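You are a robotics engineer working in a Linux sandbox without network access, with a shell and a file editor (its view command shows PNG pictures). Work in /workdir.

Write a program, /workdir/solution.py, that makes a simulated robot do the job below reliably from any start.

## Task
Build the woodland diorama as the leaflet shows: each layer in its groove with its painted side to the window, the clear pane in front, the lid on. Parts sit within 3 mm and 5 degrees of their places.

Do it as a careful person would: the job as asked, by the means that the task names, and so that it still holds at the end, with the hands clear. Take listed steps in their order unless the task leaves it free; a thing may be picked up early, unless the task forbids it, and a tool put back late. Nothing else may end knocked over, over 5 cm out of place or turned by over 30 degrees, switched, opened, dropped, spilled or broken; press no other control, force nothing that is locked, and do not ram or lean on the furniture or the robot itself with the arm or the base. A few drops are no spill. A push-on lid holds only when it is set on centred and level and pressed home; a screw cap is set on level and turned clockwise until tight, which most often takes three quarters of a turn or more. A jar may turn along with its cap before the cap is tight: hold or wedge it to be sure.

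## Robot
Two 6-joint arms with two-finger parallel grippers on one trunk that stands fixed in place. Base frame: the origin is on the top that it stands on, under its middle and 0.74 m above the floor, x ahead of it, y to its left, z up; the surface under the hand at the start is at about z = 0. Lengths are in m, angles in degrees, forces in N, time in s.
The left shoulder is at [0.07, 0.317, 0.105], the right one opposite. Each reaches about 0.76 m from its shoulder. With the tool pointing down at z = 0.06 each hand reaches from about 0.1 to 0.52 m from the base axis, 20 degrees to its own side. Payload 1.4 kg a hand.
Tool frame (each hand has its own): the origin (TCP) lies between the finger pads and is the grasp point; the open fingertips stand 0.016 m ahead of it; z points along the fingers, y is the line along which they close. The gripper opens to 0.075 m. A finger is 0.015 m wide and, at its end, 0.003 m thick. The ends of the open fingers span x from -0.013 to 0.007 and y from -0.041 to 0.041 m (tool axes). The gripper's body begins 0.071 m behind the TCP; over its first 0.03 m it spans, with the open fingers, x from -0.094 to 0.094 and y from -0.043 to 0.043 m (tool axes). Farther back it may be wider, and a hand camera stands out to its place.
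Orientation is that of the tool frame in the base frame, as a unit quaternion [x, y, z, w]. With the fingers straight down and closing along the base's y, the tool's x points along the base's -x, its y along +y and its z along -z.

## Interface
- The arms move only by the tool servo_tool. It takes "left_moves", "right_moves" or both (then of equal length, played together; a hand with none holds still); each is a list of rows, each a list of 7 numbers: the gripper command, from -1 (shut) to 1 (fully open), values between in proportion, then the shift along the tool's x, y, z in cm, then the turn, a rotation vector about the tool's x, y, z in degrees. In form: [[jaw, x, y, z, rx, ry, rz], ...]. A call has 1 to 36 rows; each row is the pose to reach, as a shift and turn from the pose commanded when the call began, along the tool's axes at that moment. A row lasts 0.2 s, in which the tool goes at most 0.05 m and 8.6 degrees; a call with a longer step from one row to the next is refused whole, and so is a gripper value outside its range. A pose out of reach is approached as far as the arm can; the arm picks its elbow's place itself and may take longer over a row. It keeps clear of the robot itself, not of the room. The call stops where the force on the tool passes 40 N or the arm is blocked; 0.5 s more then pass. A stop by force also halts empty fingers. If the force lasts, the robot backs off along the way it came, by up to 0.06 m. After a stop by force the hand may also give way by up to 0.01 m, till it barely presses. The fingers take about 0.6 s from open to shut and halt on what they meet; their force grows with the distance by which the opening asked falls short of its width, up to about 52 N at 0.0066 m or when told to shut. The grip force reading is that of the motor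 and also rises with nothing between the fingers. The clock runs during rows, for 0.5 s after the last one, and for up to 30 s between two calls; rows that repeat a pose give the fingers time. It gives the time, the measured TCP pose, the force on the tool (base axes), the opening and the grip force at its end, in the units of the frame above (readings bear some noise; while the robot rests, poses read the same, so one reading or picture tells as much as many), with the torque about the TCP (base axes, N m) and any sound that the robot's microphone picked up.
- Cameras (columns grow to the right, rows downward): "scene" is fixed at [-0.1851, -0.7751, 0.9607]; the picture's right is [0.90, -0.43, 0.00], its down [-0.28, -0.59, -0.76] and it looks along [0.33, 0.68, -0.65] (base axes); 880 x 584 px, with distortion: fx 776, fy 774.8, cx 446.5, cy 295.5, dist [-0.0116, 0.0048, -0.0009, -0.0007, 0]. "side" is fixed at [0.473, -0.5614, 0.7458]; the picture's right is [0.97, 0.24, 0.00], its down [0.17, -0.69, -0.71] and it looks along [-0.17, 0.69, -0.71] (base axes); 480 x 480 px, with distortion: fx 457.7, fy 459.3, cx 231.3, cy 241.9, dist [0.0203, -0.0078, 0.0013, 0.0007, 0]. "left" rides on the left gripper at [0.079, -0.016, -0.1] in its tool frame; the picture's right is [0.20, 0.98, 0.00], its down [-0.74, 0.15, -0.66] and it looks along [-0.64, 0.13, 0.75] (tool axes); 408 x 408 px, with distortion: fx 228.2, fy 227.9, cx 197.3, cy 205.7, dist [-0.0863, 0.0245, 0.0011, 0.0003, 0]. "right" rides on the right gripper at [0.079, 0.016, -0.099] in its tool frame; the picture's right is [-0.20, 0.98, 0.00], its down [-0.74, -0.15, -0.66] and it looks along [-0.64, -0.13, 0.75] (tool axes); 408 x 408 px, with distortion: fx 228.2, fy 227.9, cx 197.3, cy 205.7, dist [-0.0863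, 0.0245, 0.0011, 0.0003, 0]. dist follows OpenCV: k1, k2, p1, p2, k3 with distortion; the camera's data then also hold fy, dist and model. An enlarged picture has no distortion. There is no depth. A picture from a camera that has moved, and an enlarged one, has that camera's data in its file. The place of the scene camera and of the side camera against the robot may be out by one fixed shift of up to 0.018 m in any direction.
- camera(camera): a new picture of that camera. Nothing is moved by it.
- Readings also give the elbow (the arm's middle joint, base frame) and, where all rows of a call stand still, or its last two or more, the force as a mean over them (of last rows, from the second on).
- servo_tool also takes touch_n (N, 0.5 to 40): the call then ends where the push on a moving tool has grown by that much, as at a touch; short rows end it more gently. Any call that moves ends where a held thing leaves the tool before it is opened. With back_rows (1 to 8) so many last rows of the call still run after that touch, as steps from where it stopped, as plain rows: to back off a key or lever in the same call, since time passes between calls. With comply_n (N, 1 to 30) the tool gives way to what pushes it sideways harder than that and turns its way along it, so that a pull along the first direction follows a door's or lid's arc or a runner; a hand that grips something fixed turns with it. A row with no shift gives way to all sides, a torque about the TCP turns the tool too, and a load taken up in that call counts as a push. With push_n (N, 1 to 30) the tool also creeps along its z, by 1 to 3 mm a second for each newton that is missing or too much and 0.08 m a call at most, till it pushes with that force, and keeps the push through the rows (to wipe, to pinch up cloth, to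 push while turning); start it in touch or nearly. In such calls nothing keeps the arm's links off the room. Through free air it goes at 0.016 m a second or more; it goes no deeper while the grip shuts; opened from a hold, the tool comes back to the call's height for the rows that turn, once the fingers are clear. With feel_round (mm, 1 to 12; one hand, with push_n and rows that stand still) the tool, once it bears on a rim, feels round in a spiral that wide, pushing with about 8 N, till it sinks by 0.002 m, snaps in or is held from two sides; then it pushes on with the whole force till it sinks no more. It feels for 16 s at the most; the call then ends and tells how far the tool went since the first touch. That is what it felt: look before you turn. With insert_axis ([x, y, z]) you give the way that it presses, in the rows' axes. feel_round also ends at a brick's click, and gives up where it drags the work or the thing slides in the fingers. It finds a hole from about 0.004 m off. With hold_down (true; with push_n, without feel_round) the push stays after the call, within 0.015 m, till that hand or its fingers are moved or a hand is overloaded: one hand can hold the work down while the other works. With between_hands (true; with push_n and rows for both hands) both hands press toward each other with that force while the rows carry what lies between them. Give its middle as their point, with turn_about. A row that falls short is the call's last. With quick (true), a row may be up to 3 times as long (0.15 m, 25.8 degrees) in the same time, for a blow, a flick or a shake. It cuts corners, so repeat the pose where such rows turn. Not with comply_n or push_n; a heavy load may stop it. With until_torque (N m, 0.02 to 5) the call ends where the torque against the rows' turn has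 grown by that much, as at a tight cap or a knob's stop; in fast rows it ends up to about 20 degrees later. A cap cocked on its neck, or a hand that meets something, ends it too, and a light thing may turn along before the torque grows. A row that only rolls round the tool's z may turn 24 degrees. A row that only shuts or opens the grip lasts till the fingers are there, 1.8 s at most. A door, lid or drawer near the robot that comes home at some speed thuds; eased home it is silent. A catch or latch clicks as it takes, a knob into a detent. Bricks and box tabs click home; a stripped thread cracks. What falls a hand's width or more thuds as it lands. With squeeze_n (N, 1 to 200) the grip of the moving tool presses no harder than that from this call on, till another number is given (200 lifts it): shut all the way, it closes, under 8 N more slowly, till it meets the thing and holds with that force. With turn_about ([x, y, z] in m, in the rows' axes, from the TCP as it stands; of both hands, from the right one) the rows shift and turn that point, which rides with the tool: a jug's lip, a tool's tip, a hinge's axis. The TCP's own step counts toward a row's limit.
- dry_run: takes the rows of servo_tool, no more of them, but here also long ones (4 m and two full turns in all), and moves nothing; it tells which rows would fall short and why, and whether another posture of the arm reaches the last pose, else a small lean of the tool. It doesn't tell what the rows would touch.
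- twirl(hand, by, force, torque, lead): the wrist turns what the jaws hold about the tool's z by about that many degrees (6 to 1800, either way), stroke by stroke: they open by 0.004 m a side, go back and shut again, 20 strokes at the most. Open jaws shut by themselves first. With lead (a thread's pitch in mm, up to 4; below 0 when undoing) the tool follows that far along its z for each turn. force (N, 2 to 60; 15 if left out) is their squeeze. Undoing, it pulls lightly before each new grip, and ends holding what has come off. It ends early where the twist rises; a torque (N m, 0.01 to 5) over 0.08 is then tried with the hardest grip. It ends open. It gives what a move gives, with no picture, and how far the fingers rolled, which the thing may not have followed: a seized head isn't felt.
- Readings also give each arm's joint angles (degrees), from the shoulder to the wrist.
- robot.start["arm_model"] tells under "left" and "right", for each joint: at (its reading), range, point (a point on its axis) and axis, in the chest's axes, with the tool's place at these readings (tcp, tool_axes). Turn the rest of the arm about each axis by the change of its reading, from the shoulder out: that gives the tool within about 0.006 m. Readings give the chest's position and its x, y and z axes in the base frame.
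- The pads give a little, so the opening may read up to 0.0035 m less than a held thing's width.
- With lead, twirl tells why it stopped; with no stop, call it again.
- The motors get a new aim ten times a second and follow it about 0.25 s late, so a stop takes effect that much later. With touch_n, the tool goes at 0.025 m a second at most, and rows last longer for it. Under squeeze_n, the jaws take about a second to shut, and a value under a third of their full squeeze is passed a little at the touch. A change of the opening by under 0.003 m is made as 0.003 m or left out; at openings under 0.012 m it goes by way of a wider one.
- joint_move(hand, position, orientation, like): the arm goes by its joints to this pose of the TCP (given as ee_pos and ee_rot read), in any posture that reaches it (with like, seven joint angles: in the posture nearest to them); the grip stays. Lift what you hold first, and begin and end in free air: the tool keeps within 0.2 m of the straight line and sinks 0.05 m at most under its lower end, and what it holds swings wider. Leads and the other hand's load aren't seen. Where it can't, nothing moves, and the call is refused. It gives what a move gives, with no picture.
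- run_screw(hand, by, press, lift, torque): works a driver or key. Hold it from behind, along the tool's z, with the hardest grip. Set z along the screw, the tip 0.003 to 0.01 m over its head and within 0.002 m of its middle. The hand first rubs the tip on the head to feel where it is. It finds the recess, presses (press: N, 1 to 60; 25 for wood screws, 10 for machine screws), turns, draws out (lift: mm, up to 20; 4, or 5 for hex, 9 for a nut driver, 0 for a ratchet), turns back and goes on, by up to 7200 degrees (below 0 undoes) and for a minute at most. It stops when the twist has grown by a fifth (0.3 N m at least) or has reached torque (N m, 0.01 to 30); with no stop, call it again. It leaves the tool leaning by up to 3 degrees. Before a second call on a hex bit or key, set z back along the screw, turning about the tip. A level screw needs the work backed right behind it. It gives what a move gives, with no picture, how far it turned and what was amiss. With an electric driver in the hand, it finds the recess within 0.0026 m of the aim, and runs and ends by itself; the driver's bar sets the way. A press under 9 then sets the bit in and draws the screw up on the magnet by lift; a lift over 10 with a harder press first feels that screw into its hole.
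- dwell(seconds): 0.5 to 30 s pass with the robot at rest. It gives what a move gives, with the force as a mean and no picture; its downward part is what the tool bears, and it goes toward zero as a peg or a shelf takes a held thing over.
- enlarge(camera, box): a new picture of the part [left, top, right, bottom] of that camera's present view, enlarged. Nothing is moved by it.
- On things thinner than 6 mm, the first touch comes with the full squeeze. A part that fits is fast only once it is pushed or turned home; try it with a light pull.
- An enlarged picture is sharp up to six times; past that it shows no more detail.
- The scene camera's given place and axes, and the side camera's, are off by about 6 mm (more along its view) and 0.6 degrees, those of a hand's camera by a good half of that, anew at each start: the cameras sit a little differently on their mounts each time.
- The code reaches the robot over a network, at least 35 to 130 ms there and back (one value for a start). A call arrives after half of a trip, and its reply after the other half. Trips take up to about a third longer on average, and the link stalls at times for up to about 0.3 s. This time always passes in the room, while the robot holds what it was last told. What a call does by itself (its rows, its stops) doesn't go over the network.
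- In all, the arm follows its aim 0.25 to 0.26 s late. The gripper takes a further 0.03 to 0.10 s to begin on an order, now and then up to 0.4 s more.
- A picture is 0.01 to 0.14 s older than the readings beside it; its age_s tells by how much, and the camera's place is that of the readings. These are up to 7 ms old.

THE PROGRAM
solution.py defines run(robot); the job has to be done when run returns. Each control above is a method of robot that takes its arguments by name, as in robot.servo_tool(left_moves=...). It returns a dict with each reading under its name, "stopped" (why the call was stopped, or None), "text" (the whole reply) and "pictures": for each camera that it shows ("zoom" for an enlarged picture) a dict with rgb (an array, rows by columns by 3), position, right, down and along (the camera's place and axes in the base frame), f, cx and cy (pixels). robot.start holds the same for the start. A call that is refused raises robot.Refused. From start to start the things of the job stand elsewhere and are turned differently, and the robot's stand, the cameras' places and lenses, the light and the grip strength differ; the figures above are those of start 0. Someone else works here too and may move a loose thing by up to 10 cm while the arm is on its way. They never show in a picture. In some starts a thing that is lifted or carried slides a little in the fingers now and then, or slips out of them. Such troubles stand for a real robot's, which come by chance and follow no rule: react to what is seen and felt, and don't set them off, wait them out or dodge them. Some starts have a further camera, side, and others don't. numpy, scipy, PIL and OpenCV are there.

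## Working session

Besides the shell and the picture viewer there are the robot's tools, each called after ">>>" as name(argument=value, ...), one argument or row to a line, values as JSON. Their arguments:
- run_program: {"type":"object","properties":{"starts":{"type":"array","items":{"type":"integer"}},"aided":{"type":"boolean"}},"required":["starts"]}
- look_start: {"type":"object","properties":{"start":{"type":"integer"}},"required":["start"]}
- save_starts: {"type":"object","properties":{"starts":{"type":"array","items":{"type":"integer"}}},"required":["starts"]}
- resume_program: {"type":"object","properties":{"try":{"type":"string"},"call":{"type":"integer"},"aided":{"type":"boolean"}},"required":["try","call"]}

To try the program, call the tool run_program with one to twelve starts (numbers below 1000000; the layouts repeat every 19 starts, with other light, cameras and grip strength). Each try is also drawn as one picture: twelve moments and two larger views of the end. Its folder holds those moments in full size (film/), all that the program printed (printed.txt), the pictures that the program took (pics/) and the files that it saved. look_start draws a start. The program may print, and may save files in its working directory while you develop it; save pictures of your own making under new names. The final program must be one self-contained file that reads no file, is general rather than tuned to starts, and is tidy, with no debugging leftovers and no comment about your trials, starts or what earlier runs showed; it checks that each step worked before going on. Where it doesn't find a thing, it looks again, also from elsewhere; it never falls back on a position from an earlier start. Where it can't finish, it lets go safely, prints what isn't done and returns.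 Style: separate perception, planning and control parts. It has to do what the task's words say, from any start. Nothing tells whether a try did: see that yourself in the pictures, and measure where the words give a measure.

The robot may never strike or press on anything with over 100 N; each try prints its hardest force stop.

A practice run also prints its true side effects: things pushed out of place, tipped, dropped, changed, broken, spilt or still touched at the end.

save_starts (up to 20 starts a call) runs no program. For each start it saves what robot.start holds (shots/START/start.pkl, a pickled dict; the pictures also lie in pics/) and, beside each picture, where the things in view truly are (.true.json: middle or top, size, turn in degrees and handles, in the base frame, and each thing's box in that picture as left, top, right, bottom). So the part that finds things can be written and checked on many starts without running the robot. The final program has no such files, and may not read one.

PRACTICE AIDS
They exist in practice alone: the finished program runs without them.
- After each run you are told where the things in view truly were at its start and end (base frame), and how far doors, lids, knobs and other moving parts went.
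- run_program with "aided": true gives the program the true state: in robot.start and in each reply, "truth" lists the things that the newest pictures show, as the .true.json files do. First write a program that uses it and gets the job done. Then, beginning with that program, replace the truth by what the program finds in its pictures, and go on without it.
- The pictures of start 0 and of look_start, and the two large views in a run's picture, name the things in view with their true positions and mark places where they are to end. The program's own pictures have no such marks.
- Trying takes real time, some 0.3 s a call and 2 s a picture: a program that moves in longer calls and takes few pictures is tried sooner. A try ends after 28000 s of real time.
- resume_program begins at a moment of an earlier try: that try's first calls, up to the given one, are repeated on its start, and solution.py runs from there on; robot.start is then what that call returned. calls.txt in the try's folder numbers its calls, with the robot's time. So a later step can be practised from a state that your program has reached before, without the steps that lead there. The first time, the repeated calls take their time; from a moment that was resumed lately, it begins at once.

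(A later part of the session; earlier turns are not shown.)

```bash
cd /workdir && cat src/d_view.py src/e_edges.py src/e_fallen.py
```

```text
# ======================================================================
# Perception: pictures and colours
# ======================================================================

class View:
    """A picture and its camera as reported. The camera's axes are right, down and along."""

    def __init__(self, camera, picture, cast=1.0):
        self.camera, self.rgb, self.cast = camera, np.asarray(picture["rgb"]), cast
        axes = np.c_[picture["right"], picture["down"], picture["along"]]
        self.pose = pose(picture["position"], Rotation.from_matrix(axes).as_matrix())
        self.focal = np.array([picture["f"], picture.get("fy", picture["f"])], float)
        self.centre = np.array([picture["cx"], picture["cy"]], float)
        self.dist = np.asarray(picture.get("dist", np.zeros(5)), float)
        self.size = np.array(self.rgb.shape[1::-1])
        self.smooth = cv2.GaussianBlur((self.rgb / cast).astype(np.float32), (0, 0), 0.6)

    def pixels(self, points):
        """Where points, given in the camera's frame, show in the picture."""
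        flat = points[..., :2] / np.maximum(points[..., 2:], 1e-3)
        if self.dist.any():
            k1, k2, p1, p2 = self.dist[:4]
            x, y = flat[..., 0], flat[..., 1]
            r2 = np.minimum(x * x + y * y, 3.0)
            flat = flat * (1 + k1 * r2 + k2 * r2 * r2)[..., None] + np.stack(
                [2 * p1 * x * y + p2 * (r2 + 2 * x * x), p1 * (r2 + 2 * y * y) + 2 * p2 * x * y], -1)
        return flat * self.focal + self.centre

    def rays(self, every):
        """Rays of unit depth through a grid of pixels, by rows."""
        grid = np.dstack(np.meshgrid(*(np.arange(0, size, every, float) for size in self.size)))
        flat = cv2.undistortPoints(((grid - self.centre) / self.focal).reshape(-1, 1, 2), np.eye(3), self.dist)
        return np.dstack([flat.reshape(grid.shape), np.ones(grid.shape[:2])])

    def holds(self, pixels, border=2):
        return ((pixels >= border) & (pixels <= self.size - 1 - border)).all(-1)


def sample(image, pixels):
    """The image's values at pixel positions of any array shape."""
    flat = pixels.reshape(-1, 2).clip(-1e4, 1e4).astype(np.float32)
    padded = np.concatenate([flat, np.zeros((1024 - len(flat) % 1024, 2), np.float32)])
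    values = cv2.remap(image, padded.reshape(-1, 1024, 2), None, cv2.INTER_LINEAR, borderMode=cv2.BORDER_REPLICATE)
    return values.reshape((-1,) + image.shape[2:])[:len(flat)].reshape(pixels.shape[:-1] + image.shape[2:])


# Each material's colour in shade, in full light, and with a sheen on it.
COLOURS = {DARK_WOOD: ((38, 26, 17), (120, 82, 54), (140, 108, 85)),
           PALE_WOOD: ((80, 66, 45), (200, 165, 108), (235, 210, 170)),
           PLYWOOD: ((62, 50, 34), (150, 120, 78), (225, 200, 150)),
           FLOOR: ((125, 122, 114), (240, 236, 224), (245, 245, 243)),
           BOARD: ((68, 73, 72), (150, 163, 162), (170, 177, 175)),
           PAPER: ((145, 141, 132), (230, 223, 206), (240, 238, 230)),
           BLUE: ((22, 35, 64), (55, 90, 175), (100, 120, 175)),
           PURPLE: ((62, 43, 72), (140, 100, 175), (165, 135, 190)),
           TEAL: ((16, 66, 58), (40, 150, 135), (100, 165, 155)),
           GREEN: ((22, 56, 18), (55, 135, 48), (100, 155, 92)),
           YELLOW: ((88, 70, 14), (220, 178, 32), (225, 195, 90)),
           RED: ((78, 20, 15), (190, 42, 32), (195, 92, 80)),
           BLACK: ((12, 12, 11), (36, 35, 33), (70, 68, 66)),
           COPPER: ((90, 58, 32), (195, 125, 65), (215, 160, 112), (175, 158, 148))}


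def tone(rgb):
    """Redness, blueness and lightness."""
    logs = np.log(np.asarray(rgb, np.float32) + 10)
    return np.stack([logs[..., 0] - logs[..., 1], logs[..., 2] - logs[..., 1], logs.max(-1)], -1)


def likeness(tones, material):
    """How well tones suit a material, from 0 to 1."""
    if material == ANY_PAINT:
        return np.max([likeness(tones, paint) for paint in LAYERS.values() if paint not in (BLACK, COPPER)], 0)
    shaded, *lights = tone(COLOURS[material])
    hue_slack = 0.055 + 0.1 * np.linalg.norm(shaded[:2])
    slack = np.array([hue_slack, hue_slack * 1.2, 0.3], np.float32)
    offset, miss = (tones - shaded) / slack, np.inf
    for span in (lights - shaded) / slack:
        share = np.clip(offset @ span / (span @ span), 0, 1)
        miss = np.minimum(miss, np.square(offset - share[..., None] * span).sum(-1))
    return 1 / (1 + (miss / 2.5) ** 2)


# ======================================================================
# Perception: fitting a model to a picture
# ======================================================================

Fit = namedtuple("Fit", "pose information score count")


def first_hit(bodies, eye, rays):
    """How far along each ray the first of some placed models lies, and its material."""
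    depth, material = np.full(len(rays), np.inf), np.full(len(rays), BACKGROUND)
    for model, placed in bodies:
        far, kind = model.first_hit(apply(inverse(placed), eye), rays @ placed[:3, :3])
        depth, material = np.minimum(depth, far), np.where(far < depth, kind, material)
    return depth, material


def behind_balls(points, balls):
    """Which points are hidden from an eye at the origin."""
    balls = balls[np.linalg.norm(balls[:, :3], axis=1) > balls[:, 3] + 0.02]
    along = unit(points) @ balls[:, :3].T
    return ((np.square(balls[:, :3]).sum(1) - along ** 2 < balls[:, 3] ** 2) & (along > 0)
            & (along < np.linalg.norm(points, axis=1)[:, None] + 0.003)).any(1)


class Sight:
    """What a camera should show of a group of things.

    Members and covers are placed models in the group's frame; the robot's balls are in the camera's.
    """

    def __init__(self, view, members, covers, balls):
        self.view, self.members, self.covers, self.balls = view, members, covers, balls
        self.points = np.concatenate([apply(placed, model.points) for model, placed in members])
        self.tangents = np.concatenate([model.tangents @ placed[:3, :3].T for model, placed in members])

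    def in_the_open(self, local):
        """Which points in the camera's frame lie within the picture and not behind the robot."""
        return self.view.holds(self.view.pixels(local), 4) & (local[:, 2] > 0.02) & ~behind_balls(local, self.balls)

    def materials(self, eye, rays):
        """What lies at the ends of rays or beyond them. Whatever is in the way counts as scenery."""
        depth, material = first_hit(self.members, eye, rays)
        covered = first_hit(self.covers, eye, rays)[0]
        return np.minimum(depth, covered), np.where(covered < depth, SCENERY, material)

    def borders(self, in_camera, every=1):
        """The marks that show as a border between two materials, and those materials."""
        index = np.arange(0, len(self.points), every)
        index = index[self.in_the_open(apply(in_camera, self.points[index]))]
        eye = inverse(in_camera)[:3, 3]
        rays = self.points[index] - eye
        length = np.linalg.norm(rays, axis=1)
        seen = (self.materials(eye, rays)[0] - 1) * length > -0.0003
        index, rays, length = index[seen], rays[seen], length[seen]
        aside = unit(np.cross(rays, self.tangents[index])) * (length[:, None] * 1.5 / self.view.focal[0]).clip(0, 0.002)
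        depth, material = (values.reshape(2, -1) for values in self.materials(eye, np.r_[rays - aside, rays + aside]))
        material[(material == SCENERY) & ((depth - 1) * length > 0.01)] = BACKGROUND
        border = (material[0] != material[1]) & (material != SCENERY).all(0)
        return index[border], material[:, border]

    def surface(self, in_camera, count=300):
        """The expected material and the picture's tone at points spread over the members."""
        eye = inverse(in_camera)[:3, 3]
        aims = np.concatenate([apply(placed, RANDOM.uniform(model.bounds[0], model.bounds[-1], (count, 3)))
                               for model, placed in self.members])
        aims = aims[self.in_the_open(apply(in_camera, aims))]
        material = self.materials(eye, aims - eye)[1]
        solid = material > SCENERY
        return material[solid], tone(sample(self.view.smooth, self.view.pixels(apply(in_camera, aims[solid]))))

    def robot_mask(self):
        view = self.view
        mask = np.zeros(view.rgb.shape[:2], np.uint8)
        for ball, pixel in zip(self.balls, view.pixels(self.balls[:, :3])):
            if ball[2] > 1.5 * ball[3]:
                cv2.circle(mask, pixel.astype(int).tolist(), int(view.focal[0] * ball[3] / ball[2]) + 2, 1, -1)
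        return mask > 0

    def colour_match(self, in_camera):
        """How well the picture's colours suit the members, point by point."""
        return each_likeness(*self.surface(in_camera))


def each_likeness(materials, tones):
    result = np.ones(tones.shape[:-1])
    for material in set(materials) - {BACKGROUND}:
        result[materials == material] = likeness(tones[materials == material], material)
    return result


class Edges:
    """For each visible mark, the likeliest edges of the picture to either side of it."""

    def __init__(self, sight, in_camera, cov, choices=6):
        view = sight.view
        index, materials = sight.borders(in_camera)
        self.count = len(index)
        if self.count < 8:
            return
        points = sight.points[index]
        self.pixels = view.pixels(apply(in_camera, points))
        self.along = unit(view.pixels(apply(in_camera, points + 1e-4 * sight.tangents[index])) - self.pixels)
        normal = np.c_[-self.along[:, 1], self.along[:, 0]]
        nudged = view.pixels(apply(in_camera @ np.array([twist_to_pose(step) for step in np.eye(6) * 1e-6]), points))
        self.slopes = ((nudged - self.pixels) * normal).sum(2).T / 1e-6
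        self.noise = np.hypot(0.7, 0.0003 * view.focal[0] / np.median(apply(in_camera, points)[:, 2]))
        doubt = np.percentile(np.sqrt((self.slopes @ cov * self.slopes).sum(1)), 80)
        self.reach = int(np.clip(2.7 * doubt + 3 * self.noise, 4, 110))

        steps = np.arange(-self.reach - 2, self.reach + 3)
        line = self.pixels[:, None] + steps[:, None] * normal[:, None]
        colours = np.mean([sample(view.smooth, line + k * self.along[:, None]) for k in (-2, -1, 0, 1, 2)], 0)
        steep = np.sqrt(np.square(np.gradient(colours, axis=1)).mean(2))
        left, middle, right = steep[:, 1:-3], steep[:, 2:-2], steep[:, 3:-1]
        before, after = colours[:, :-4], colours[:, 4:]
        contrast = np.square(after - before).mean(2) / ((after + before).mean(2) / 2 + 25) ** 2
        worth = contrast / (contrast + 0.1 ** 2) * (middle > left) * (middle >= right) * view.holds(line[:, 2:-2])
        first, second = (0.05 + each_likeness(side, tone(colours)) for side in materials)
        proper, reverse = first[:, :-4] * second[:, 4:], first[:, 4:] * second[:, :-4]
        worth *= proper / (proper + 0.5 * reverse + 0.1)
        fine = steps[2:-2] + 0.5 * (right - left) / np.maximum(2 * middle - left - right, 1e-6)
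        best = np.argsort(-worth, axis=1)[:, :choices]
        self.worth = np.take_along_axis(worth, best, 1)
        self.offsets = np.where(self.worth > 0, np.take_along_axis(fine, best, 1), 0)

    def settle(self, twists, centre, stiffness):
        """Let trial twists slide onto the edges, against a pull toward the centre; gives the best of them."""
        products = (self.slopes[:, :, None] * self.slopes[:, None]).reshape(-1, 36)
        share = min(0.5, 40 / self.count)
        for blur in np.geomspace(max(self.reach / 5, 1.5 * self.noise), 1.1 * self.noise, 10):
            miss = self.offsets - (twists @ self.slopes.T)[..., None]
            odds = self.worth * np.exp(-0.5 * np.square(miss / blur, dtype=np.float32))
            sure = odds.sum(2) / (odds.sum(2) + 0.15)
            weight = share / blur ** 2
            information = weight * (sure @ products).reshape(-1, 6, 6)
            pull = weight * (sure * (odds * miss).sum(2) / (odds.sum(2) + 1e-9)) @ self.slopes
            pull += (centre - twists) @ stiffness
            twists = twists + np.linalg.solve(information + stiffness, pull[..., None])[..., 0]
        strain = ((twists - centre) @ stiffness * (twists - centre)).sum(1)
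        best = np.argmax(6 * share * sure.sum(1) - strain / 2)
        self.sure = sure[best]
        return twists[best], information[best], sure[best].mean()


def fit_edges(sight, expected, cov):
    """The pose in the camera's frame at which the members' edges meet the picture's."""
    found, open_share = expected, 1.0
    for _ in range(5):
        edges = Edges(sight, found, cov * open_share ** 2)
        if edges.count < 8:
            return Fit(expected, np.zeros((6, 6)), 0.0, 0)
        trials = RANDOM.normal(size=(min(4 * edges.reach, 120), 6)) @ np.linalg.cholesky(cov).T * 1.2 * open_share
        trials[0] = 0
        twist, information, score = edges.settle(trials, pose_to_twist(inverse(found) @ expected), np.linalg.inv(cov))
        found = found @ twist_to_pose(twist)
        moved = np.abs(edges.slopes @ twist).max()
        if moved < 1.5 * edges.noise:
            break
        open_share *= min(0.5, max(moved, 6) / edges.reach)
    return Fit(found, information, score, edges.count)


# ======================================================================
# Perception: searching the whole table for a thing
# ======================================================================

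CELL, LEVEL, YAW_STEP = 0.006, 0.0125, 10
GRID_X, GRID_Y = np.arange(-0.26, 1.06, CELL), np.arange(-1.02, 1.02, CELL)


def template(members, heading, elevation):
    """Points that show from some direction, with their materials and weights.

    Points just beside the thing count against it if they have its main material too.
    """
    bounds = np.concatenate([apply(placed, model.bounds) for model, placed in members])
    middle, radius = (bounds.min(0) + bounds.max(0)) / 2, np.linalg.norm(np.ptp(bounds, axis=0)) / 2 + 0.01
    axes, steps = (turn("z", heading) @ turn("y", -elevation))[:3, :3], np.linspace(-radius, radius, 26)
    eye = middle + 0.7 * axes[:, 0]
    rays = middle + corners([0], steps, steps) @ axes.T - eye
    depth, material = first_hit(members, eye, rays)
    inside = np.isfinite(depth)
    beside = (cv2.dilate(inside.reshape(26, 26).astype(np.uint8), np.ones((3, 3))).ravel() > 0) & ~inside
    counts = np.bincount(material, minlength=ANY_PAINT + 1)
    weight = np.where(~np.isin(material, (BACKGROUND, SCENERY, PALE_WOOD, PLYWOOD)), 1 / np.sqrt(counts[material] + 20), 0)
    main = np.bincount(material, weight).argmax()
    weight = weight / max(weight.sum(), 3) - 0.5 * beside / max(beside.sum(), 1)
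    points = eye + rays * np.where(inside, depth, np.minimum(1, eye[2] / np.abs(rays[:, 2])))[:, None]
    return points[weight != 0], np.where(beside, main, material)[weight != 0], weight[weight != 0]


def material_map(view, material):
    """Where a picture may show a material. Paper is told from a pale wall by the print on it."""
    if material != PAPER:
        return likeness(tone(view.smooth), material)
    blank = cv2.morphologyEx(view.smooth, cv2.MORPH_CLOSE, np.ones((31, 31)))
    paper = likeness(tone(blank), PAPER)
    inked = paper * (view.smooth.sum(2) < 0.7 * blank.sum(2))
    return paper * (cv2.GaussianBlur(inked, (0, 0), 9) / 0.15).clip(0, 1)


def likely_places(sight, camera, yaws, count=4):
    """The poses on the table at which the picture's colours suit the members best."""
    view, robot, unknown = sight.view, sight.robot_mask(), 0.3
    kinds = sorted({kind for model, _ in sight.members for kind in np.concatenate(model.materials) if kind > SCENERY})
    maps = np.dstack([np.where(robot, 0, material_map(view, kind) - unknown) for kind in kinds])
    maps = cv2.GaussianBlur(maps.astype(np.float32), (0, 0), 1).reshape(maps.shape)
    top = max(apply(placed, model.bounds)[:, 2].max() for model, placed in sight.members)
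    volume = []
    for height in np.arange(0, top + 0.06, LEVEL):
        local = apply(inverse(camera), np.stack(np.broadcast_arrays(GRID_X[:, None], GRID_Y, height), -1))
        pixels = view.pixels(local.astype(np.float32))
        inside = view.holds(pixels) & (local[..., 2] > 0.05)
        volume.append(sample(maps, pixels).reshape(*inside.shape, -1) * inside[..., None])
    volume = np.array(volume)
    strides = np.array(volume.strides) // volume.itemsize

    cells = np.array(list(product(np.nonzero(np.abs(GRID_X - 0.4) < 0.32)[0][::2],
                                  np.nonzero(np.abs(GRID_Y) < 0.68)[0][::2])))
    spots = np.c_[GRID_X[cells[:, 0]], GRID_Y[cells[:, 1]]]
    toward = unit(camera[:3, 3] - np.c_[spots, np.full(len(spots), top / 2)])
    angles = np.degrees(np.c_[np.arctan2(toward[:, 1], toward[:, 0]), np.arcsin(toward[:, 2])])
    angles = ((angles / (YAW_STEP, 20)).round() * (YAW_STEP, 20)).astype(int).clip((-180, 20), (180, 80))
    scores = np.zeros((len(cells), len(yaws)))
    seen_from = lru_cache(maxsize=None)(lambda heading, elevation: template(sight.members, heading, elevation))
    for heading, elevation in np.unique(angles, axis=0):
        group = (angles == (heading, elevation)).all(1)
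        for column, yaw in enumerate(yaws):
            points, materials, weights = seen_from((heading - yaw) % 360, elevation)
            offsets = (apply(turn("z", yaw), points) / (CELL, CELL, LEVEL)).round().astype(int) @ strides[[1, 2, 0]]
            index = (cells[group] @ strides[1:3])[:, None] + offsets + np.searchsorted(kinds, materials)
            scores[group, column] = volume.take(index, mode="clip") @ weights
    places = []
    while len(places) < count and scores.max() > 0.08:
        row, column = np.unravel_index(scores.argmax(), scores.shape)
        places.append(on_table(*spots[row], yaws[column]))
        near = np.linalg.norm(spots - spots[row], axis=1) < 0.07
        scores[np.ix_(near, np.cos(np.radians(yaws - yaws[column])) > 0.85)] = -1
    return places


# ======================================================================
# Perception: searching for a part that may lie any way up
# ======================================================================

Skin = namedtuple("Skin", "points normals materials")


@lru_cache(maxsize=None)
def skin_of(model):
    """Points on a model's surface, about as many on each of its six sides."""
    found = []
    while len(found) < 240:
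        eye = model.middle + 3 * unit(RANDOM.normal(size=3)) * np.ptp(model.bounds, axis=0)
        ray = RANDOM.uniform(model.bounds[0], model.bounds[-1]) - eye
        (depth,), (material,) = model.first_hit(eye, ray[None])
        if material > SCENERY:
            point = np.r_[eye + depth * ray, 1]
            planes = min(model.planes, key=lambda planes: abs((planes @ point).max()))
            found.append((point[:3], planes[(planes @ point).argmax(), :3], material))
    return Skin(*map(np.array, zip(*found)))


class Clues:
    """Where a picture shows a model's materials that the known things do not account for."""

    def __init__(self, sight, camera, model):
        view, self.kinds = sight.view, np.unique(skin_of(model).materials)
        self.view, self.camera, rays = view, camera, view.rays(2)
        hits = first_hit(sight.covers, camera[:3, 3], rays.reshape(-1, 3) @ camera[:3, :3].T)
        depth, known = (cv2.resize(values.reshape(rays.shape[:2]).clip(0, 99).astype(np.float32), tuple(view.size),
                                   interpolation=cv2.INTER_NEAREST) for values in hits)
        self.depth = np.where(sight.robot_mask(), 0, depth)
        tones, explained = tone(view.smooth), 0.8 * np.isin(known, (PAPER, SCENERY))
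        known[known == BACKGROUND] = PLYWOOD
        for kind in set(np.unique(known)) - {SCENERY}:
            explained = np.maximum(explained, likeness(tones, kind) * cv2.dilate(np.uint8(known == kind), np.ones((9, 9))))
        # A thin painted edge is blurred with its lighter surroundings.
        fading = cv2.morphologyEx(view.smooth, cv2.MORPH_BLACKHAT, np.ones((5, 5)))
        restored = tone((view.smooth - 0.7 * fading).clip(0))
        matches = np.dstack([np.maximum(likeness(tones, kind), likeness(restored, kind)) for kind in self.kinds])
        self.sharp = self.maps = np.float32(matches * (1 - explained[..., None]) - 0.5 * (1 - matches))

    def soften(self, site, radius):
        """Let each clue count within some distance."""
        size = 2 * int(radius * self.view.focal[0] / np.linalg.norm(self.camera[:3, 3] - site)) + 1
        self.maps = cv2.blur(cv2.dilate(self.sharp, np.ones((size, size))), (size, size)).reshape(self.sharp.shape)

    def at(self, points):
        """The evidence for each material at some points; none where they are hidden."""
        local = apply(inverse(self.camera), points.reshape(-1, 3)).astype(np.float32).reshape(points.shape)
        pixels = self.view.pixels(local)
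        shown = self.view.holds(pixels) & (local[..., 2] < sample(self.depth, pixels) + 0.003)
        return sample(self.maps, pixels) * shown[..., None]


def support(skin, count, poses, all_clues):
    """How well the clues suit each pose, judged at so many points of the skin."""
    points = apply(poses, skin.points[:count])
    total = -3.0 * (points[..., 2] < -0.004).mean(1)
    for clues in all_clues:
        toward = unit(np.einsum("nji,nj->ni", poses[:, :3, :3], clues.camera[:3, 3] - points.mean(1)))
        evidence = clues.at(points)[:, np.arange(count), np.searchsorted(clues.kinds, skin.materials[:count])]
        total += (evidence * (toward @ skin.normals[:count].T).clip(0, 0.6)).mean(1)
    return total


def likely_poses(model, all_clues, site, count=5):
    """Throw the model onto the clues at random, and let the best throws creep to where they fit better."""
    skin, steps = skin_of(model), np.arange(-0.3, 0.3, 0.007)
    paint = max(set(skin.materials) - {PLYWOOD}, key=list(skin.materials).count)
    cells = site + corners(steps, steps, np.arange(0.002, 0.2, 0.007))
    for clues in all_clues:
        clues.soften(site, 0.005)
    odds = sum(clues.at(cells)[:, list(clues.kinds).index(paint)].clip(-0.1) for clues in all_clues).clip(1e-3) ** 4
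    throws = 30000
    poses = (pose(RANDOM.choice(cells, throws, p=odds / odds.sum()), Rotation.random(throws, RANDOM).as_matrix())
             @ pose(-RANDOM.choice(skin.points[skin.materials == paint], throws)))
    flips = np.array([turn(axis, angle) for axis, angle in (("x", 180), ("y", 180), ("z", 180), ("y", 90), ("y", -90))])
    scores = np.concatenate([support(skin, 60, part, all_clues) for part in np.split(poses, 10)])
    for size, radius, points in (300, 0.005, 60), (100, 0.003, 120), (40, 0.0015, 240), (15, 0, 240):
        poses = poses[distinct(model, poses, scores, size)]
        for clues in all_clues:
            clues.soften(site, radius)
        for stride in np.geomspace(2 * radius + 0.002, 0.4 * radius + 0.0005, 9):
            twists = RANDOM.normal(size=(24, 6)) * stride * RANDOM.uniform(0.2, 1, (24, 1))
            moves = np.r_[[np.eye(4)], flips, pose(twists[:, :3], Rotation.from_rotvec(25 * twists[:, 3:]).as_matrix())]
            trials = poses[:, None] @ pose(model.middle) @ moves @ pose(-model.middle)
            scores = support(skin, points, trials.reshape(-1, 4, 4), all_clues).reshape(len(poses), -1)
            poses, scores = trials[np.arange(len(poses)), scores.argmax(1)], scores.max(1)
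    best = distinct(model, poses, scores, count)
    return poses[best], scores[best]


def distinct(model, poses, scores, count):
    """The indices of the best poses that differ from each other."""
    places, order, kept = apply(poses, model.bounds[[0, 3, 5, 6]]), np.argsort(-scores)[:5000], []
    while len(kept) < count and len(order):
        kept.append(order[0])
        order = order[np.abs(places[order] - places[order[0]]).max((1, 2)) > 0.008]
    return kept
```

```bash
cd /workdir && cat src/f_world.py src/g_eyes.py src/i_arms.py
```

```text
# ======================================================================
# Perception: what is believed about the things, the arms and the cameras
# ======================================================================

Thing = namedtuple("Thing", "parent rest")

ON_TABLE = spread((25, 25, 0.2), (0.05, 0.05, 6))
IN_SLOT = spread((3, 0.5, 0.3), (1.5, 0.2, 0.5))
SEATED = spread((0.7, 0.5, 0.3), (0.5, 0.2, 0.3))
MODEL_ERROR = spread(0.2, 0.1)
JOINT_PLAY = np.array([0.15, 0.12, 0.15, 0.25, 0.25, 0.3])


class World:
    """One Kalman filter over the things' poses and the errors of the arms and cameras.

    A thing rides on its parent: the table (None), another thing or a hand.
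    """

    def __init__(self, start):
        self.mean, self.cov, self.places = np.zeros(0), np.zeros((0, 0)), {}
        self.things, self.missing, self.motors, self.opening = {}, {"case", *SLOTS}, {}, {}
        self.cameras = {name: View(name, picture) for name, picture in start["pictures"].items()}
        self.mounts = {hand: inverse(read_pose(start, hand)) @ self.cameras[hand].pose for hand in HANDS}
        for name in self.cameras:
            self.reset((name, "mount"), spread(3, 0.4) if name in HANDS else spread(12, 0.7))
        for hand in HANDS:
            self.reset((hand, "offset"), [1.2, 1.5, 2, 2, 2, 2])
            self.reset((hand, "sag"), [0, 0.12, 0.2, 0.5, 0.5, 0.5])
            self.reset((hand, "slack"), [0, 0.2, 0.2, 0.4, 0.4, 0.4])
            self.reset((hand, "play"), JOINT_PLAY)
        self.note_readings(start)

    def reset(self, key, deviations):
        """Start some unknowns afresh, at zero."""
        if key not in self.places:
            self.places[key] = len(self.mean) + np.arange(len(deviations))
            self.mean, self.cov = np.pad(self.mean, (0, len(deviations))), np.pad(self.cov, (0, len(deviations)))
        self.fade(key, np.zeros(len(deviations)), deviations)

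    def fade(self, key, keep, deviations):
        """Keep only a share of what is known about some unknowns, and add doubt."""
        place = self.places[key]
        self.mean[place] *= keep
        self.cov[:, place] *= keep
        self.cov[place] *= keep[:, None]
        self.cov[place, place] += np.square(deviations)

    def doubt(self, name, deviations):
        self.fade(name, np.ones(6), deviations)

    def doubt_grip(self, name):
        """A held part may have slid between the fingers, or swung about the pinch."""
        pinch = self.relative(self.things[name].parent, name) @ shift(z=PINCH)
        slides = spread((1.5, 0.5, 1.5), (2, 6, 4)) if name == "lid" else spread((3, 0.1, 3), (0.1, 5, 0.1))
        twists = np.array([pose_to_twist(pinch @ twist_to_pose(slide) @ inverse(pinch)) for slide in np.diag(slides / 100)])
        self.cov[np.ix_(self.places[name], self.places[name])] += 1e4 * twists.T @ twists

    def value(self, key):
        return self.mean[self.places[key]]

    def note_readings(self, readings):
        for hand in HANDS:
            motors = solve_joints(hand, read_pose(readings, hand))
            keep = np.exp(-np.abs(motors - self.motors.get(hand, motors)) / 20)
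            self.fade((hand, "play"), keep, JOINT_PLAY * np.sqrt(1 - keep ** 2))
            self.motors[hand], self.opening[hand] = motors, round(readings[hand + "_width"], 3)

    def bend(self, hand, joints):
        """What the true joint angles have more than the motors read."""
        torques = gravity_torques(hand, joints)
        return (self.value((hand, "offset")) + self.value((hand, "play")) + self.value((hand, "sag")) * torques
                + self.value((hand, "slack")) * np.tanh(torques / 0.05))

    def joints(self, hand):
        return self.motors[hand] + self.bend(hand, self.motors[hand])

    def motors_for(self, hand, joints):
        return joints - self.bend(hand, joints - self.bend(hand, joints))

    def mount(self, hand):
        return self.mounts[hand] @ twist_to_pose(self.value((hand, "mount")))

    def camera_pose(self, name):
        if name in HANDS:
            return self.pose(name) @ self.mount(name)
        return self.cameras[name].pose @ twist_to_pose(self.value((name, "mount")))

    def pose(self, name):
        """The true pose of a thing or of a hand's tool."""
        if name is None:
            return np.eye(4)
        if name in HANDS:
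            return tool_pose(name, self.joints(name))
        thing = self.things[name]
        return self.pose(thing.parent) @ thing.rest @ twist_to_pose(self.value(name))

    def relative(self, name, base):
        return inverse(self.pose(base)) @ self.pose(name)

    def put(self, name, parent, rest, deviations):
        self.things[name] = Thing(parent, rest)
        self.reset(name, deviations)

    def riders(self, name):
        return [other for other, thing in self.things.items() if thing.parent == name]

    def robot_balls(self, hand):
        return np.concatenate(arm_balls(hand, self.joints(hand), gripper_balls(hand, self.opening[hand])))

    def sight(self, view, name):
        """What a view should show of a thing and of what rides on it."""
        back = inverse(self.pose(name))
        bodies = {other: (MODELS[other], back @ self.pose(other)) for other in self.things}
        members = [bodies.pop(other) for other in [name] + self.riders(name)]
        balls = np.concatenate([POLE_BALLS] + [self.robot_balls(hand) for hand in HANDS])
        return Sight(view, members, list(bodies.values()), move_balls(inverse(self.camera_pose(view.camera)), balls))

    def in_camera(self, camera, name):
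        return lambda: inverse(self.camera_pose(camera)) @ self.pose(name)

    def fit(self, view, name):
        expected, _, cov = self.sensitivity(self.in_camera(view.camera, name))
        return fit_edges(self.sight(view, name), expected, cov)

    def sensitivity(self, measure):
        """A pose that depends on the unknowns, how its twist changes with them, and its covariance."""
        expected = measure()
        back, slopes = inverse(expected), np.zeros((6, len(self.mean)))
        for place in self.places.values():
            kept = self.mean[place]
            self.mean[place] = kept + 1e-5
            matters = np.abs(measure() - expected).max() > 1e-12
            for index, nudge in zip(place, np.eye(6) * 1e-5) if matters else ():
                self.mean[place] = kept + nudge
                slopes[:, index] = (back @ measure())[(0, 1, 2, 2, 0, 1), (3, 3, 3, 1, 2, 0)] / 1e-5
            self.mean[place] = kept
        return expected, slopes, slopes @ self.cov @ slopes.T + np.diag(MODEL_ERROR ** 2)

    def learn(self, measure, fit):
        """Take in a fit that began from the present belief about a pose."""
        before = self.mean.copy()
        for _ in range(2):
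            expected, slopes, prior = self.sensitivity(measure)
            gain = self.cov @ slopes.T @ np.linalg.inv(prior)
            self.mean = before + gain @ (pose_to_twist(inverse(expected) @ fit.pose) + slopes @ (self.mean - before))
        weight = np.linalg.solve(np.eye(6) + fit.information @ prior, fit.information)
        self.cov = self.cov - self.cov @ slopes.T @ weight @ slopes @ self.cov
        self.cov = (self.cov + self.cov.T) / 2


def read_pose(readings, hand):
    return pose(readings[hand + "_ee_pos"], Rotation.from_quat(readings[hand + "_ee_rot"]).as_matrix())


# ======================================================================
# Perception: taking pictures and learning from them
# ======================================================================

GOOD_FIT, FEWEST_MARKS = 0.52, 25
STANDING = ("case", "rack", "board", "leaflet")


class Eyes:
    def __init__(self, robot, world):
        self.robot, self.world = robot, world
        self.fixed = [camera for camera in world.cameras if camera not in HANDS]
        for camera in self.fixed:
            world.cameras[camera] = View(camera, robot.start["pictures"][camera], self.colour_cast(camera))

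    def colour_cast(self, camera):
        """The tint that a fixed camera gives to the robot's white arms."""
        view = self.world.cameras[camera]
        links = np.concatenate([self.world.robot_balls(hand) for hand in HANDS])
        pixels = view.pixels(apply(inverse(view.pose), links[links[:, 3] > 0.04, :3]))
        colours = sample(cv2.blur(view.smooth, (5, 5)), pixels[view.holds(pixels)])
        white = colours[(colours.max(1) < 250) & (colours.min(1) > np.maximum(110, 0.8 * colours.max(1)))]
        return np.median(white / white.mean(1, keepdims=True), 0) if len(white) > 2 else 1.0

    def whole(self, camera):
        return View(camera, self.robot.camera(camera=camera)["pictures"][camera], self.world.cameras[camera].cast)

    def close_up(self, camera, names):
        return self.enlarged(camera, np.concatenate([apply(self.world.pose(name), MODELS[name].points) for name in names]))

    def enlarged(self, camera, points):
        view = self.world.cameras[camera]
        pixels = view.pixels(apply(inverse(self.world.camera_pose(camera)), points))
        pixels = pixels[view.holds(pixels)]
        if not len(pixels):
            return self.whole(camera)
        low, high = pixels.min(0) - 14, pixels.max(0) + 14
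        half = view.size / 2 * np.clip(((high - low) / view.size).max(), 1 / 5, 1)
        middle = np.clip((low + high) / 2, half, view.size - half)
        reply = self.robot.enlarge(camera=camera, box=np.r_[middle - half, middle + half].round().astype(int).tolist())
        return View(camera, reply["pictures"]["zoom"], view.cast)

    def marks_in_view(self, camera, name):
        sight = self.world.sight(self.world.cameras[camera], name)
        return 2 * len(sight.borders(self.world.in_camera(camera, name)(), every=2)[0])

    def measure(self, view, name, fewest_marks=FEWEST_MARKS):
        """Learn from a view. True if the thing shows where expected, False if not, None if it is hidden."""
        fit = self.world.fit(view, name)
        if fit.count < fewest_marks:
            return None
        if fit.score > GOOD_FIT:
            self.world.learn(self.world.in_camera(view.camera, name), fit)
        return bool(fit.score > GOOD_FIT)

    def look(self, names, cameras, wanted=1, fewest_marks=FEWEST_MARKS):
        """Look with one camera after another until each thing was seen often enough.

        Gives for each thing whether it is where expected, or None if no camera could tell.
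        """
        verdicts = {name: [] for name in names}
        for camera in cameras:
            lacking = [name for name in names if sum(verdicts[name]) < wanted]
            if any(self.marks_in_view(camera, name) >= fewest_marks for name in lacking):
                view = self.close_up(camera, names)
                for name in names:
                    verdict = self.measure(view, name, fewest_marks)
                    verdicts[name] += [] if verdict is None else [verdict]
        return [any(found) if found else None for found in verdicts.values()]

    def search(self, view, name):
        """Search a whole picture for a thing that stands on the table, with what rides on it."""
        trial = copy.deepcopy(self.world)
        if name not in trial.things:
            trial.put(name, None, np.eye(4), ON_TABLE)
            for slot in UNKNOWN_LAYERS:
                if slot[0] == name:
                    trial.put(slot, name, UNKNOWN_LAYERS[slot], IN_SLOT)
            if name == "board":
                trial.put("lid", name, LID_ON_BOARD, ON_TABLE / 3)
        best, best_merit = None, 0.0
        yaws = np.arange(-110, -69, YAW_STEP) if name == "leaflet" else np.arange(0, 360, YAW_STEP)
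        for place in likely_places(trial.sight(view, name), trial.camera_pose(view.camera), yaws):
            trial.put(name, None, place, ON_TABLE)
            fit = trial.fit(view, name)
            if fit.count > 5 * FEWEST_MARKS and fit.score > GOOD_FIT + 0.12 * (name == "leaflet"):
                faces_robot = place[0, 1] > 0
                merit = fit.score + 0.1 * faces_robot + np.r_[trial.sight(view, name).colour_match(fit.pose), 0].mean()
                if merit > max(best_merit, 1.2):
                    best, best_merit = (place, fit), merit
        if best:
            trial.put(name, None, best[0], ON_TABLE)
            trial.learn(trial.in_camera(view.camera, name), best[1])
            trial.missing.discard(name)
            vars(self.world).update(vars(trial))
        return best is not None

    def take_in(self, view, first=None):
        """Measure the standing things that are known, and search the view for the others."""
        known = sorted(set(STANDING) & set(self.world.things), key=lambda name: (name != first, STANDING.index(name)))
        moved = [name for name in known if self.measure(view, name, 2 * FEWEST_MARKS) is False and name != "leaflet"]
        for name in STANDING:
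            if name in moved or name not in known:
                self.search(view, name)

    def name_layers(self, glimpses):
        """Tell by their paint which layer stands in which slot, and which way round.

        A glimpse is a view with the world as it was believed to be then.
        """
        slots, names = list(UNKNOWN_LAYERS), list(LAYERS)
        evidence = np.zeros((len(slots), len(names), 2)) + (0.1, 0)
        for (view, world), (row, slot) in product(glimpses, enumerate(slots)):
            sight, in_camera = world.sight(view, slot), world.in_camera(view.camera, slot)()
            for (column, name), way in product(enumerate(names), (0, 1)):
                sight.members = [(MODELS[name], turn("z", 180 * way))]
                match = sight.colour_match(in_camera)
                evidence[row, column, way] += (match - 0.3).sum() / (len(match) + 30)
        for row, column in zip(*linear_sum_assignment(evidence.max(2), maximize=True)):
            stand, rest = self.world.things.pop(slots[row])
            way = evidence[row, column].argmax() * (LAYERS[names[column]] != COPPER)
            self.world.put(names[column], stand, rest @ turn("z", 180 * way), IN_SLOT)


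# ======================================================================
# Control: moving the arms so that their true poses are the wanted ones
# ======================================================================

# How far a joint trails its command while it moves, and at most while it sticks.
JOINT_FRICTION = np.array([0.05, 0.18, 0.1, 0.38, 0.42, 0.5])
JOINT_STICTION = np.array([0.3, 0.5, 0.6, 0.8, 0.8, 0.8])
BRISK, CAREFUL, GENTLE = (0.04, 7.0), (0.015, 4.0), (0.005, 1.5)


class Stopped(Trouble):
    """The robot ended a move early."""


class Arms:
    def __init__(self, robot, world):
        self.robot, self.world, self.readings = robot, world, robot.start
        self.jaw = dict.fromkeys(HANDS, 1.0)
        self.aim_at_readings()

    def aim_at_readings(self):
        """At the start and after a stop, both arms are commanded to where they are."""
        self.aim = {hand: read_pose(self.readings, hand) for hand in HANDS}
        self.trim = {hand: np.zeros(6) for hand in HANDS}

    def send(self, hand, aims, **options):
        """Command a row for each of some poses."""
        for first in range(0, len(aims), 36):
            batch = np.array(aims[first:first + 36])
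            twists = pose_to_twist(inverse(self.aim[hand]) @ batch)
            rows = np.c_[np.full(len(batch), self.jaw[hand]), 100 * twists[:, :3], np.degrees(twists[:, 3:])]
            try:
                self.readings = self.robot.servo_tool(**{hand + "_moves": rows.tolist()}, **options)
            except self.robot.Refused as refusal:
                raise Trouble(f"a move of the {hand} arm was refused: {refusal}") from None
            self.world.note_readings(self.readings)
            self.aim[hand] = batch[-1]
            if self.readings["stopped"]:
                self.aim_at_readings()
                raise Stopped(f"the {hand} arm was stopped: {self.readings['stopped']}")

    def strain(self, hand):
        """How far something holds the soft arm off its command."""
        return gap(self.aim[hand], read_pose(self.readings, hand))[0]

    def follow(self, hand, path, pace, **options):
        """Go through true postures; pace is the longest shift and turn of a row."""
        path = np.array([self.world.motors[hand], *self.world.motors_for(hand, np.array(path))])
        dense = np.concatenate([np.linspace(a, b, 30, endpoint=False) for a, b in zip(path, path[1:])] + [path[-1:]])
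        tools = tool_pose(hand, dense)
        effort = np.r_[0, np.cumsum(np.max(np.transpose(gap(tools[:-1], tools[1:])) / pace, 1) + 1e-6)]
        ease = np.minimum.reduce([np.full(len(effort), 1.0), 0.35 + effort / 2, 0.25 + (effort[-1] - effort) / 2])
        clock = np.r_[0, np.cumsum(np.diff(effort) / ease[1:])]
        ticks = np.linspace(0, clock[-1], int(clock[-1]) + 2)
        motors = np.array([np.interp(ticks, clock, joint) for joint in dense.T]).T
        lead = JOINT_FRICTION * np.tanh(np.diff(motors, axis=0) / 0.04)
        aims = list(tool_pose(hand, (motors[1:] + lead + self.trim[hand]).clip(JOINT_LOW, JOINT_HIGH)))
        bridge = int(max(np.divide(gap(self.aim[hand], aims[0]), BRISK))) + 1
        lead_in = [blend(self.aim[hand], aims[0], k / bridge) for k in range(1, bridge)]
        self.send(hand, lead_in + aims + aims[-1:] * 2, **options)

    def travel(self, hand, joints):
        """Go to a posture by a path that keeps clear of everything."""
        self.trim[hand] = np.zeros(6)
        if not np.allclose(joints, self.world.joints(hand)):
            space = Space(self.world, hand, self.world.opening[hand])
            self.follow(hand, space.path(self.world.joints(hand), joints)[1:], BRISK)

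    def glide(self, hand, tools, pace, **options):
        """Take the tool through some poses in straight lines."""
        tools = [self.world.pose(hand), *tools]
        steps = [blend(a, b, share) for a, b in zip(tools, tools[1:]) for share in (0.25, 0.5, 0.75, 1)]
        self.follow(hand, solve_joints(hand, np.array(steps)), pace, **options)

    def settle(self, hand, tool, points=((0, 0, 0),)):
        """Work against friction and load until some points, in the tool's frame, are in place. Gives their miss."""
        wanted = self.world.motors_for(hand, solve_joints(hand, tool))
        for gain in 0.8, 0.6, 0.5, 0.5, 0:
            miss = np.linalg.norm(apply(tool, points) - apply(self.world.pose(hand), points), axis=1).max()
            lag = solve_joints(hand, self.aim[hand]) - self.world.motors[hand]
            self.trim[hand] = lag - lag.clip(-JOINT_STICTION, JOINT_STICTION)
            if miss < 0.0023 - 0.0015 * gain or not gain:
                return miss
            motors = self.world.motors[hand] + lag + (gain * (wanted - self.world.motors[hand])).clip(-2, 2)
            self.send(hand, [tool_pose(hand, motors.clip(JOINT_LOW, JOINT_HIGH))] * 3)

    def open_to(self, hand, opening):
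        self.jaw[hand], self.trim[hand] = 2 * opening / FULL_OPENING - 1, np.zeros(6)
        self.send(hand, [self.aim[hand]] * 2)
```

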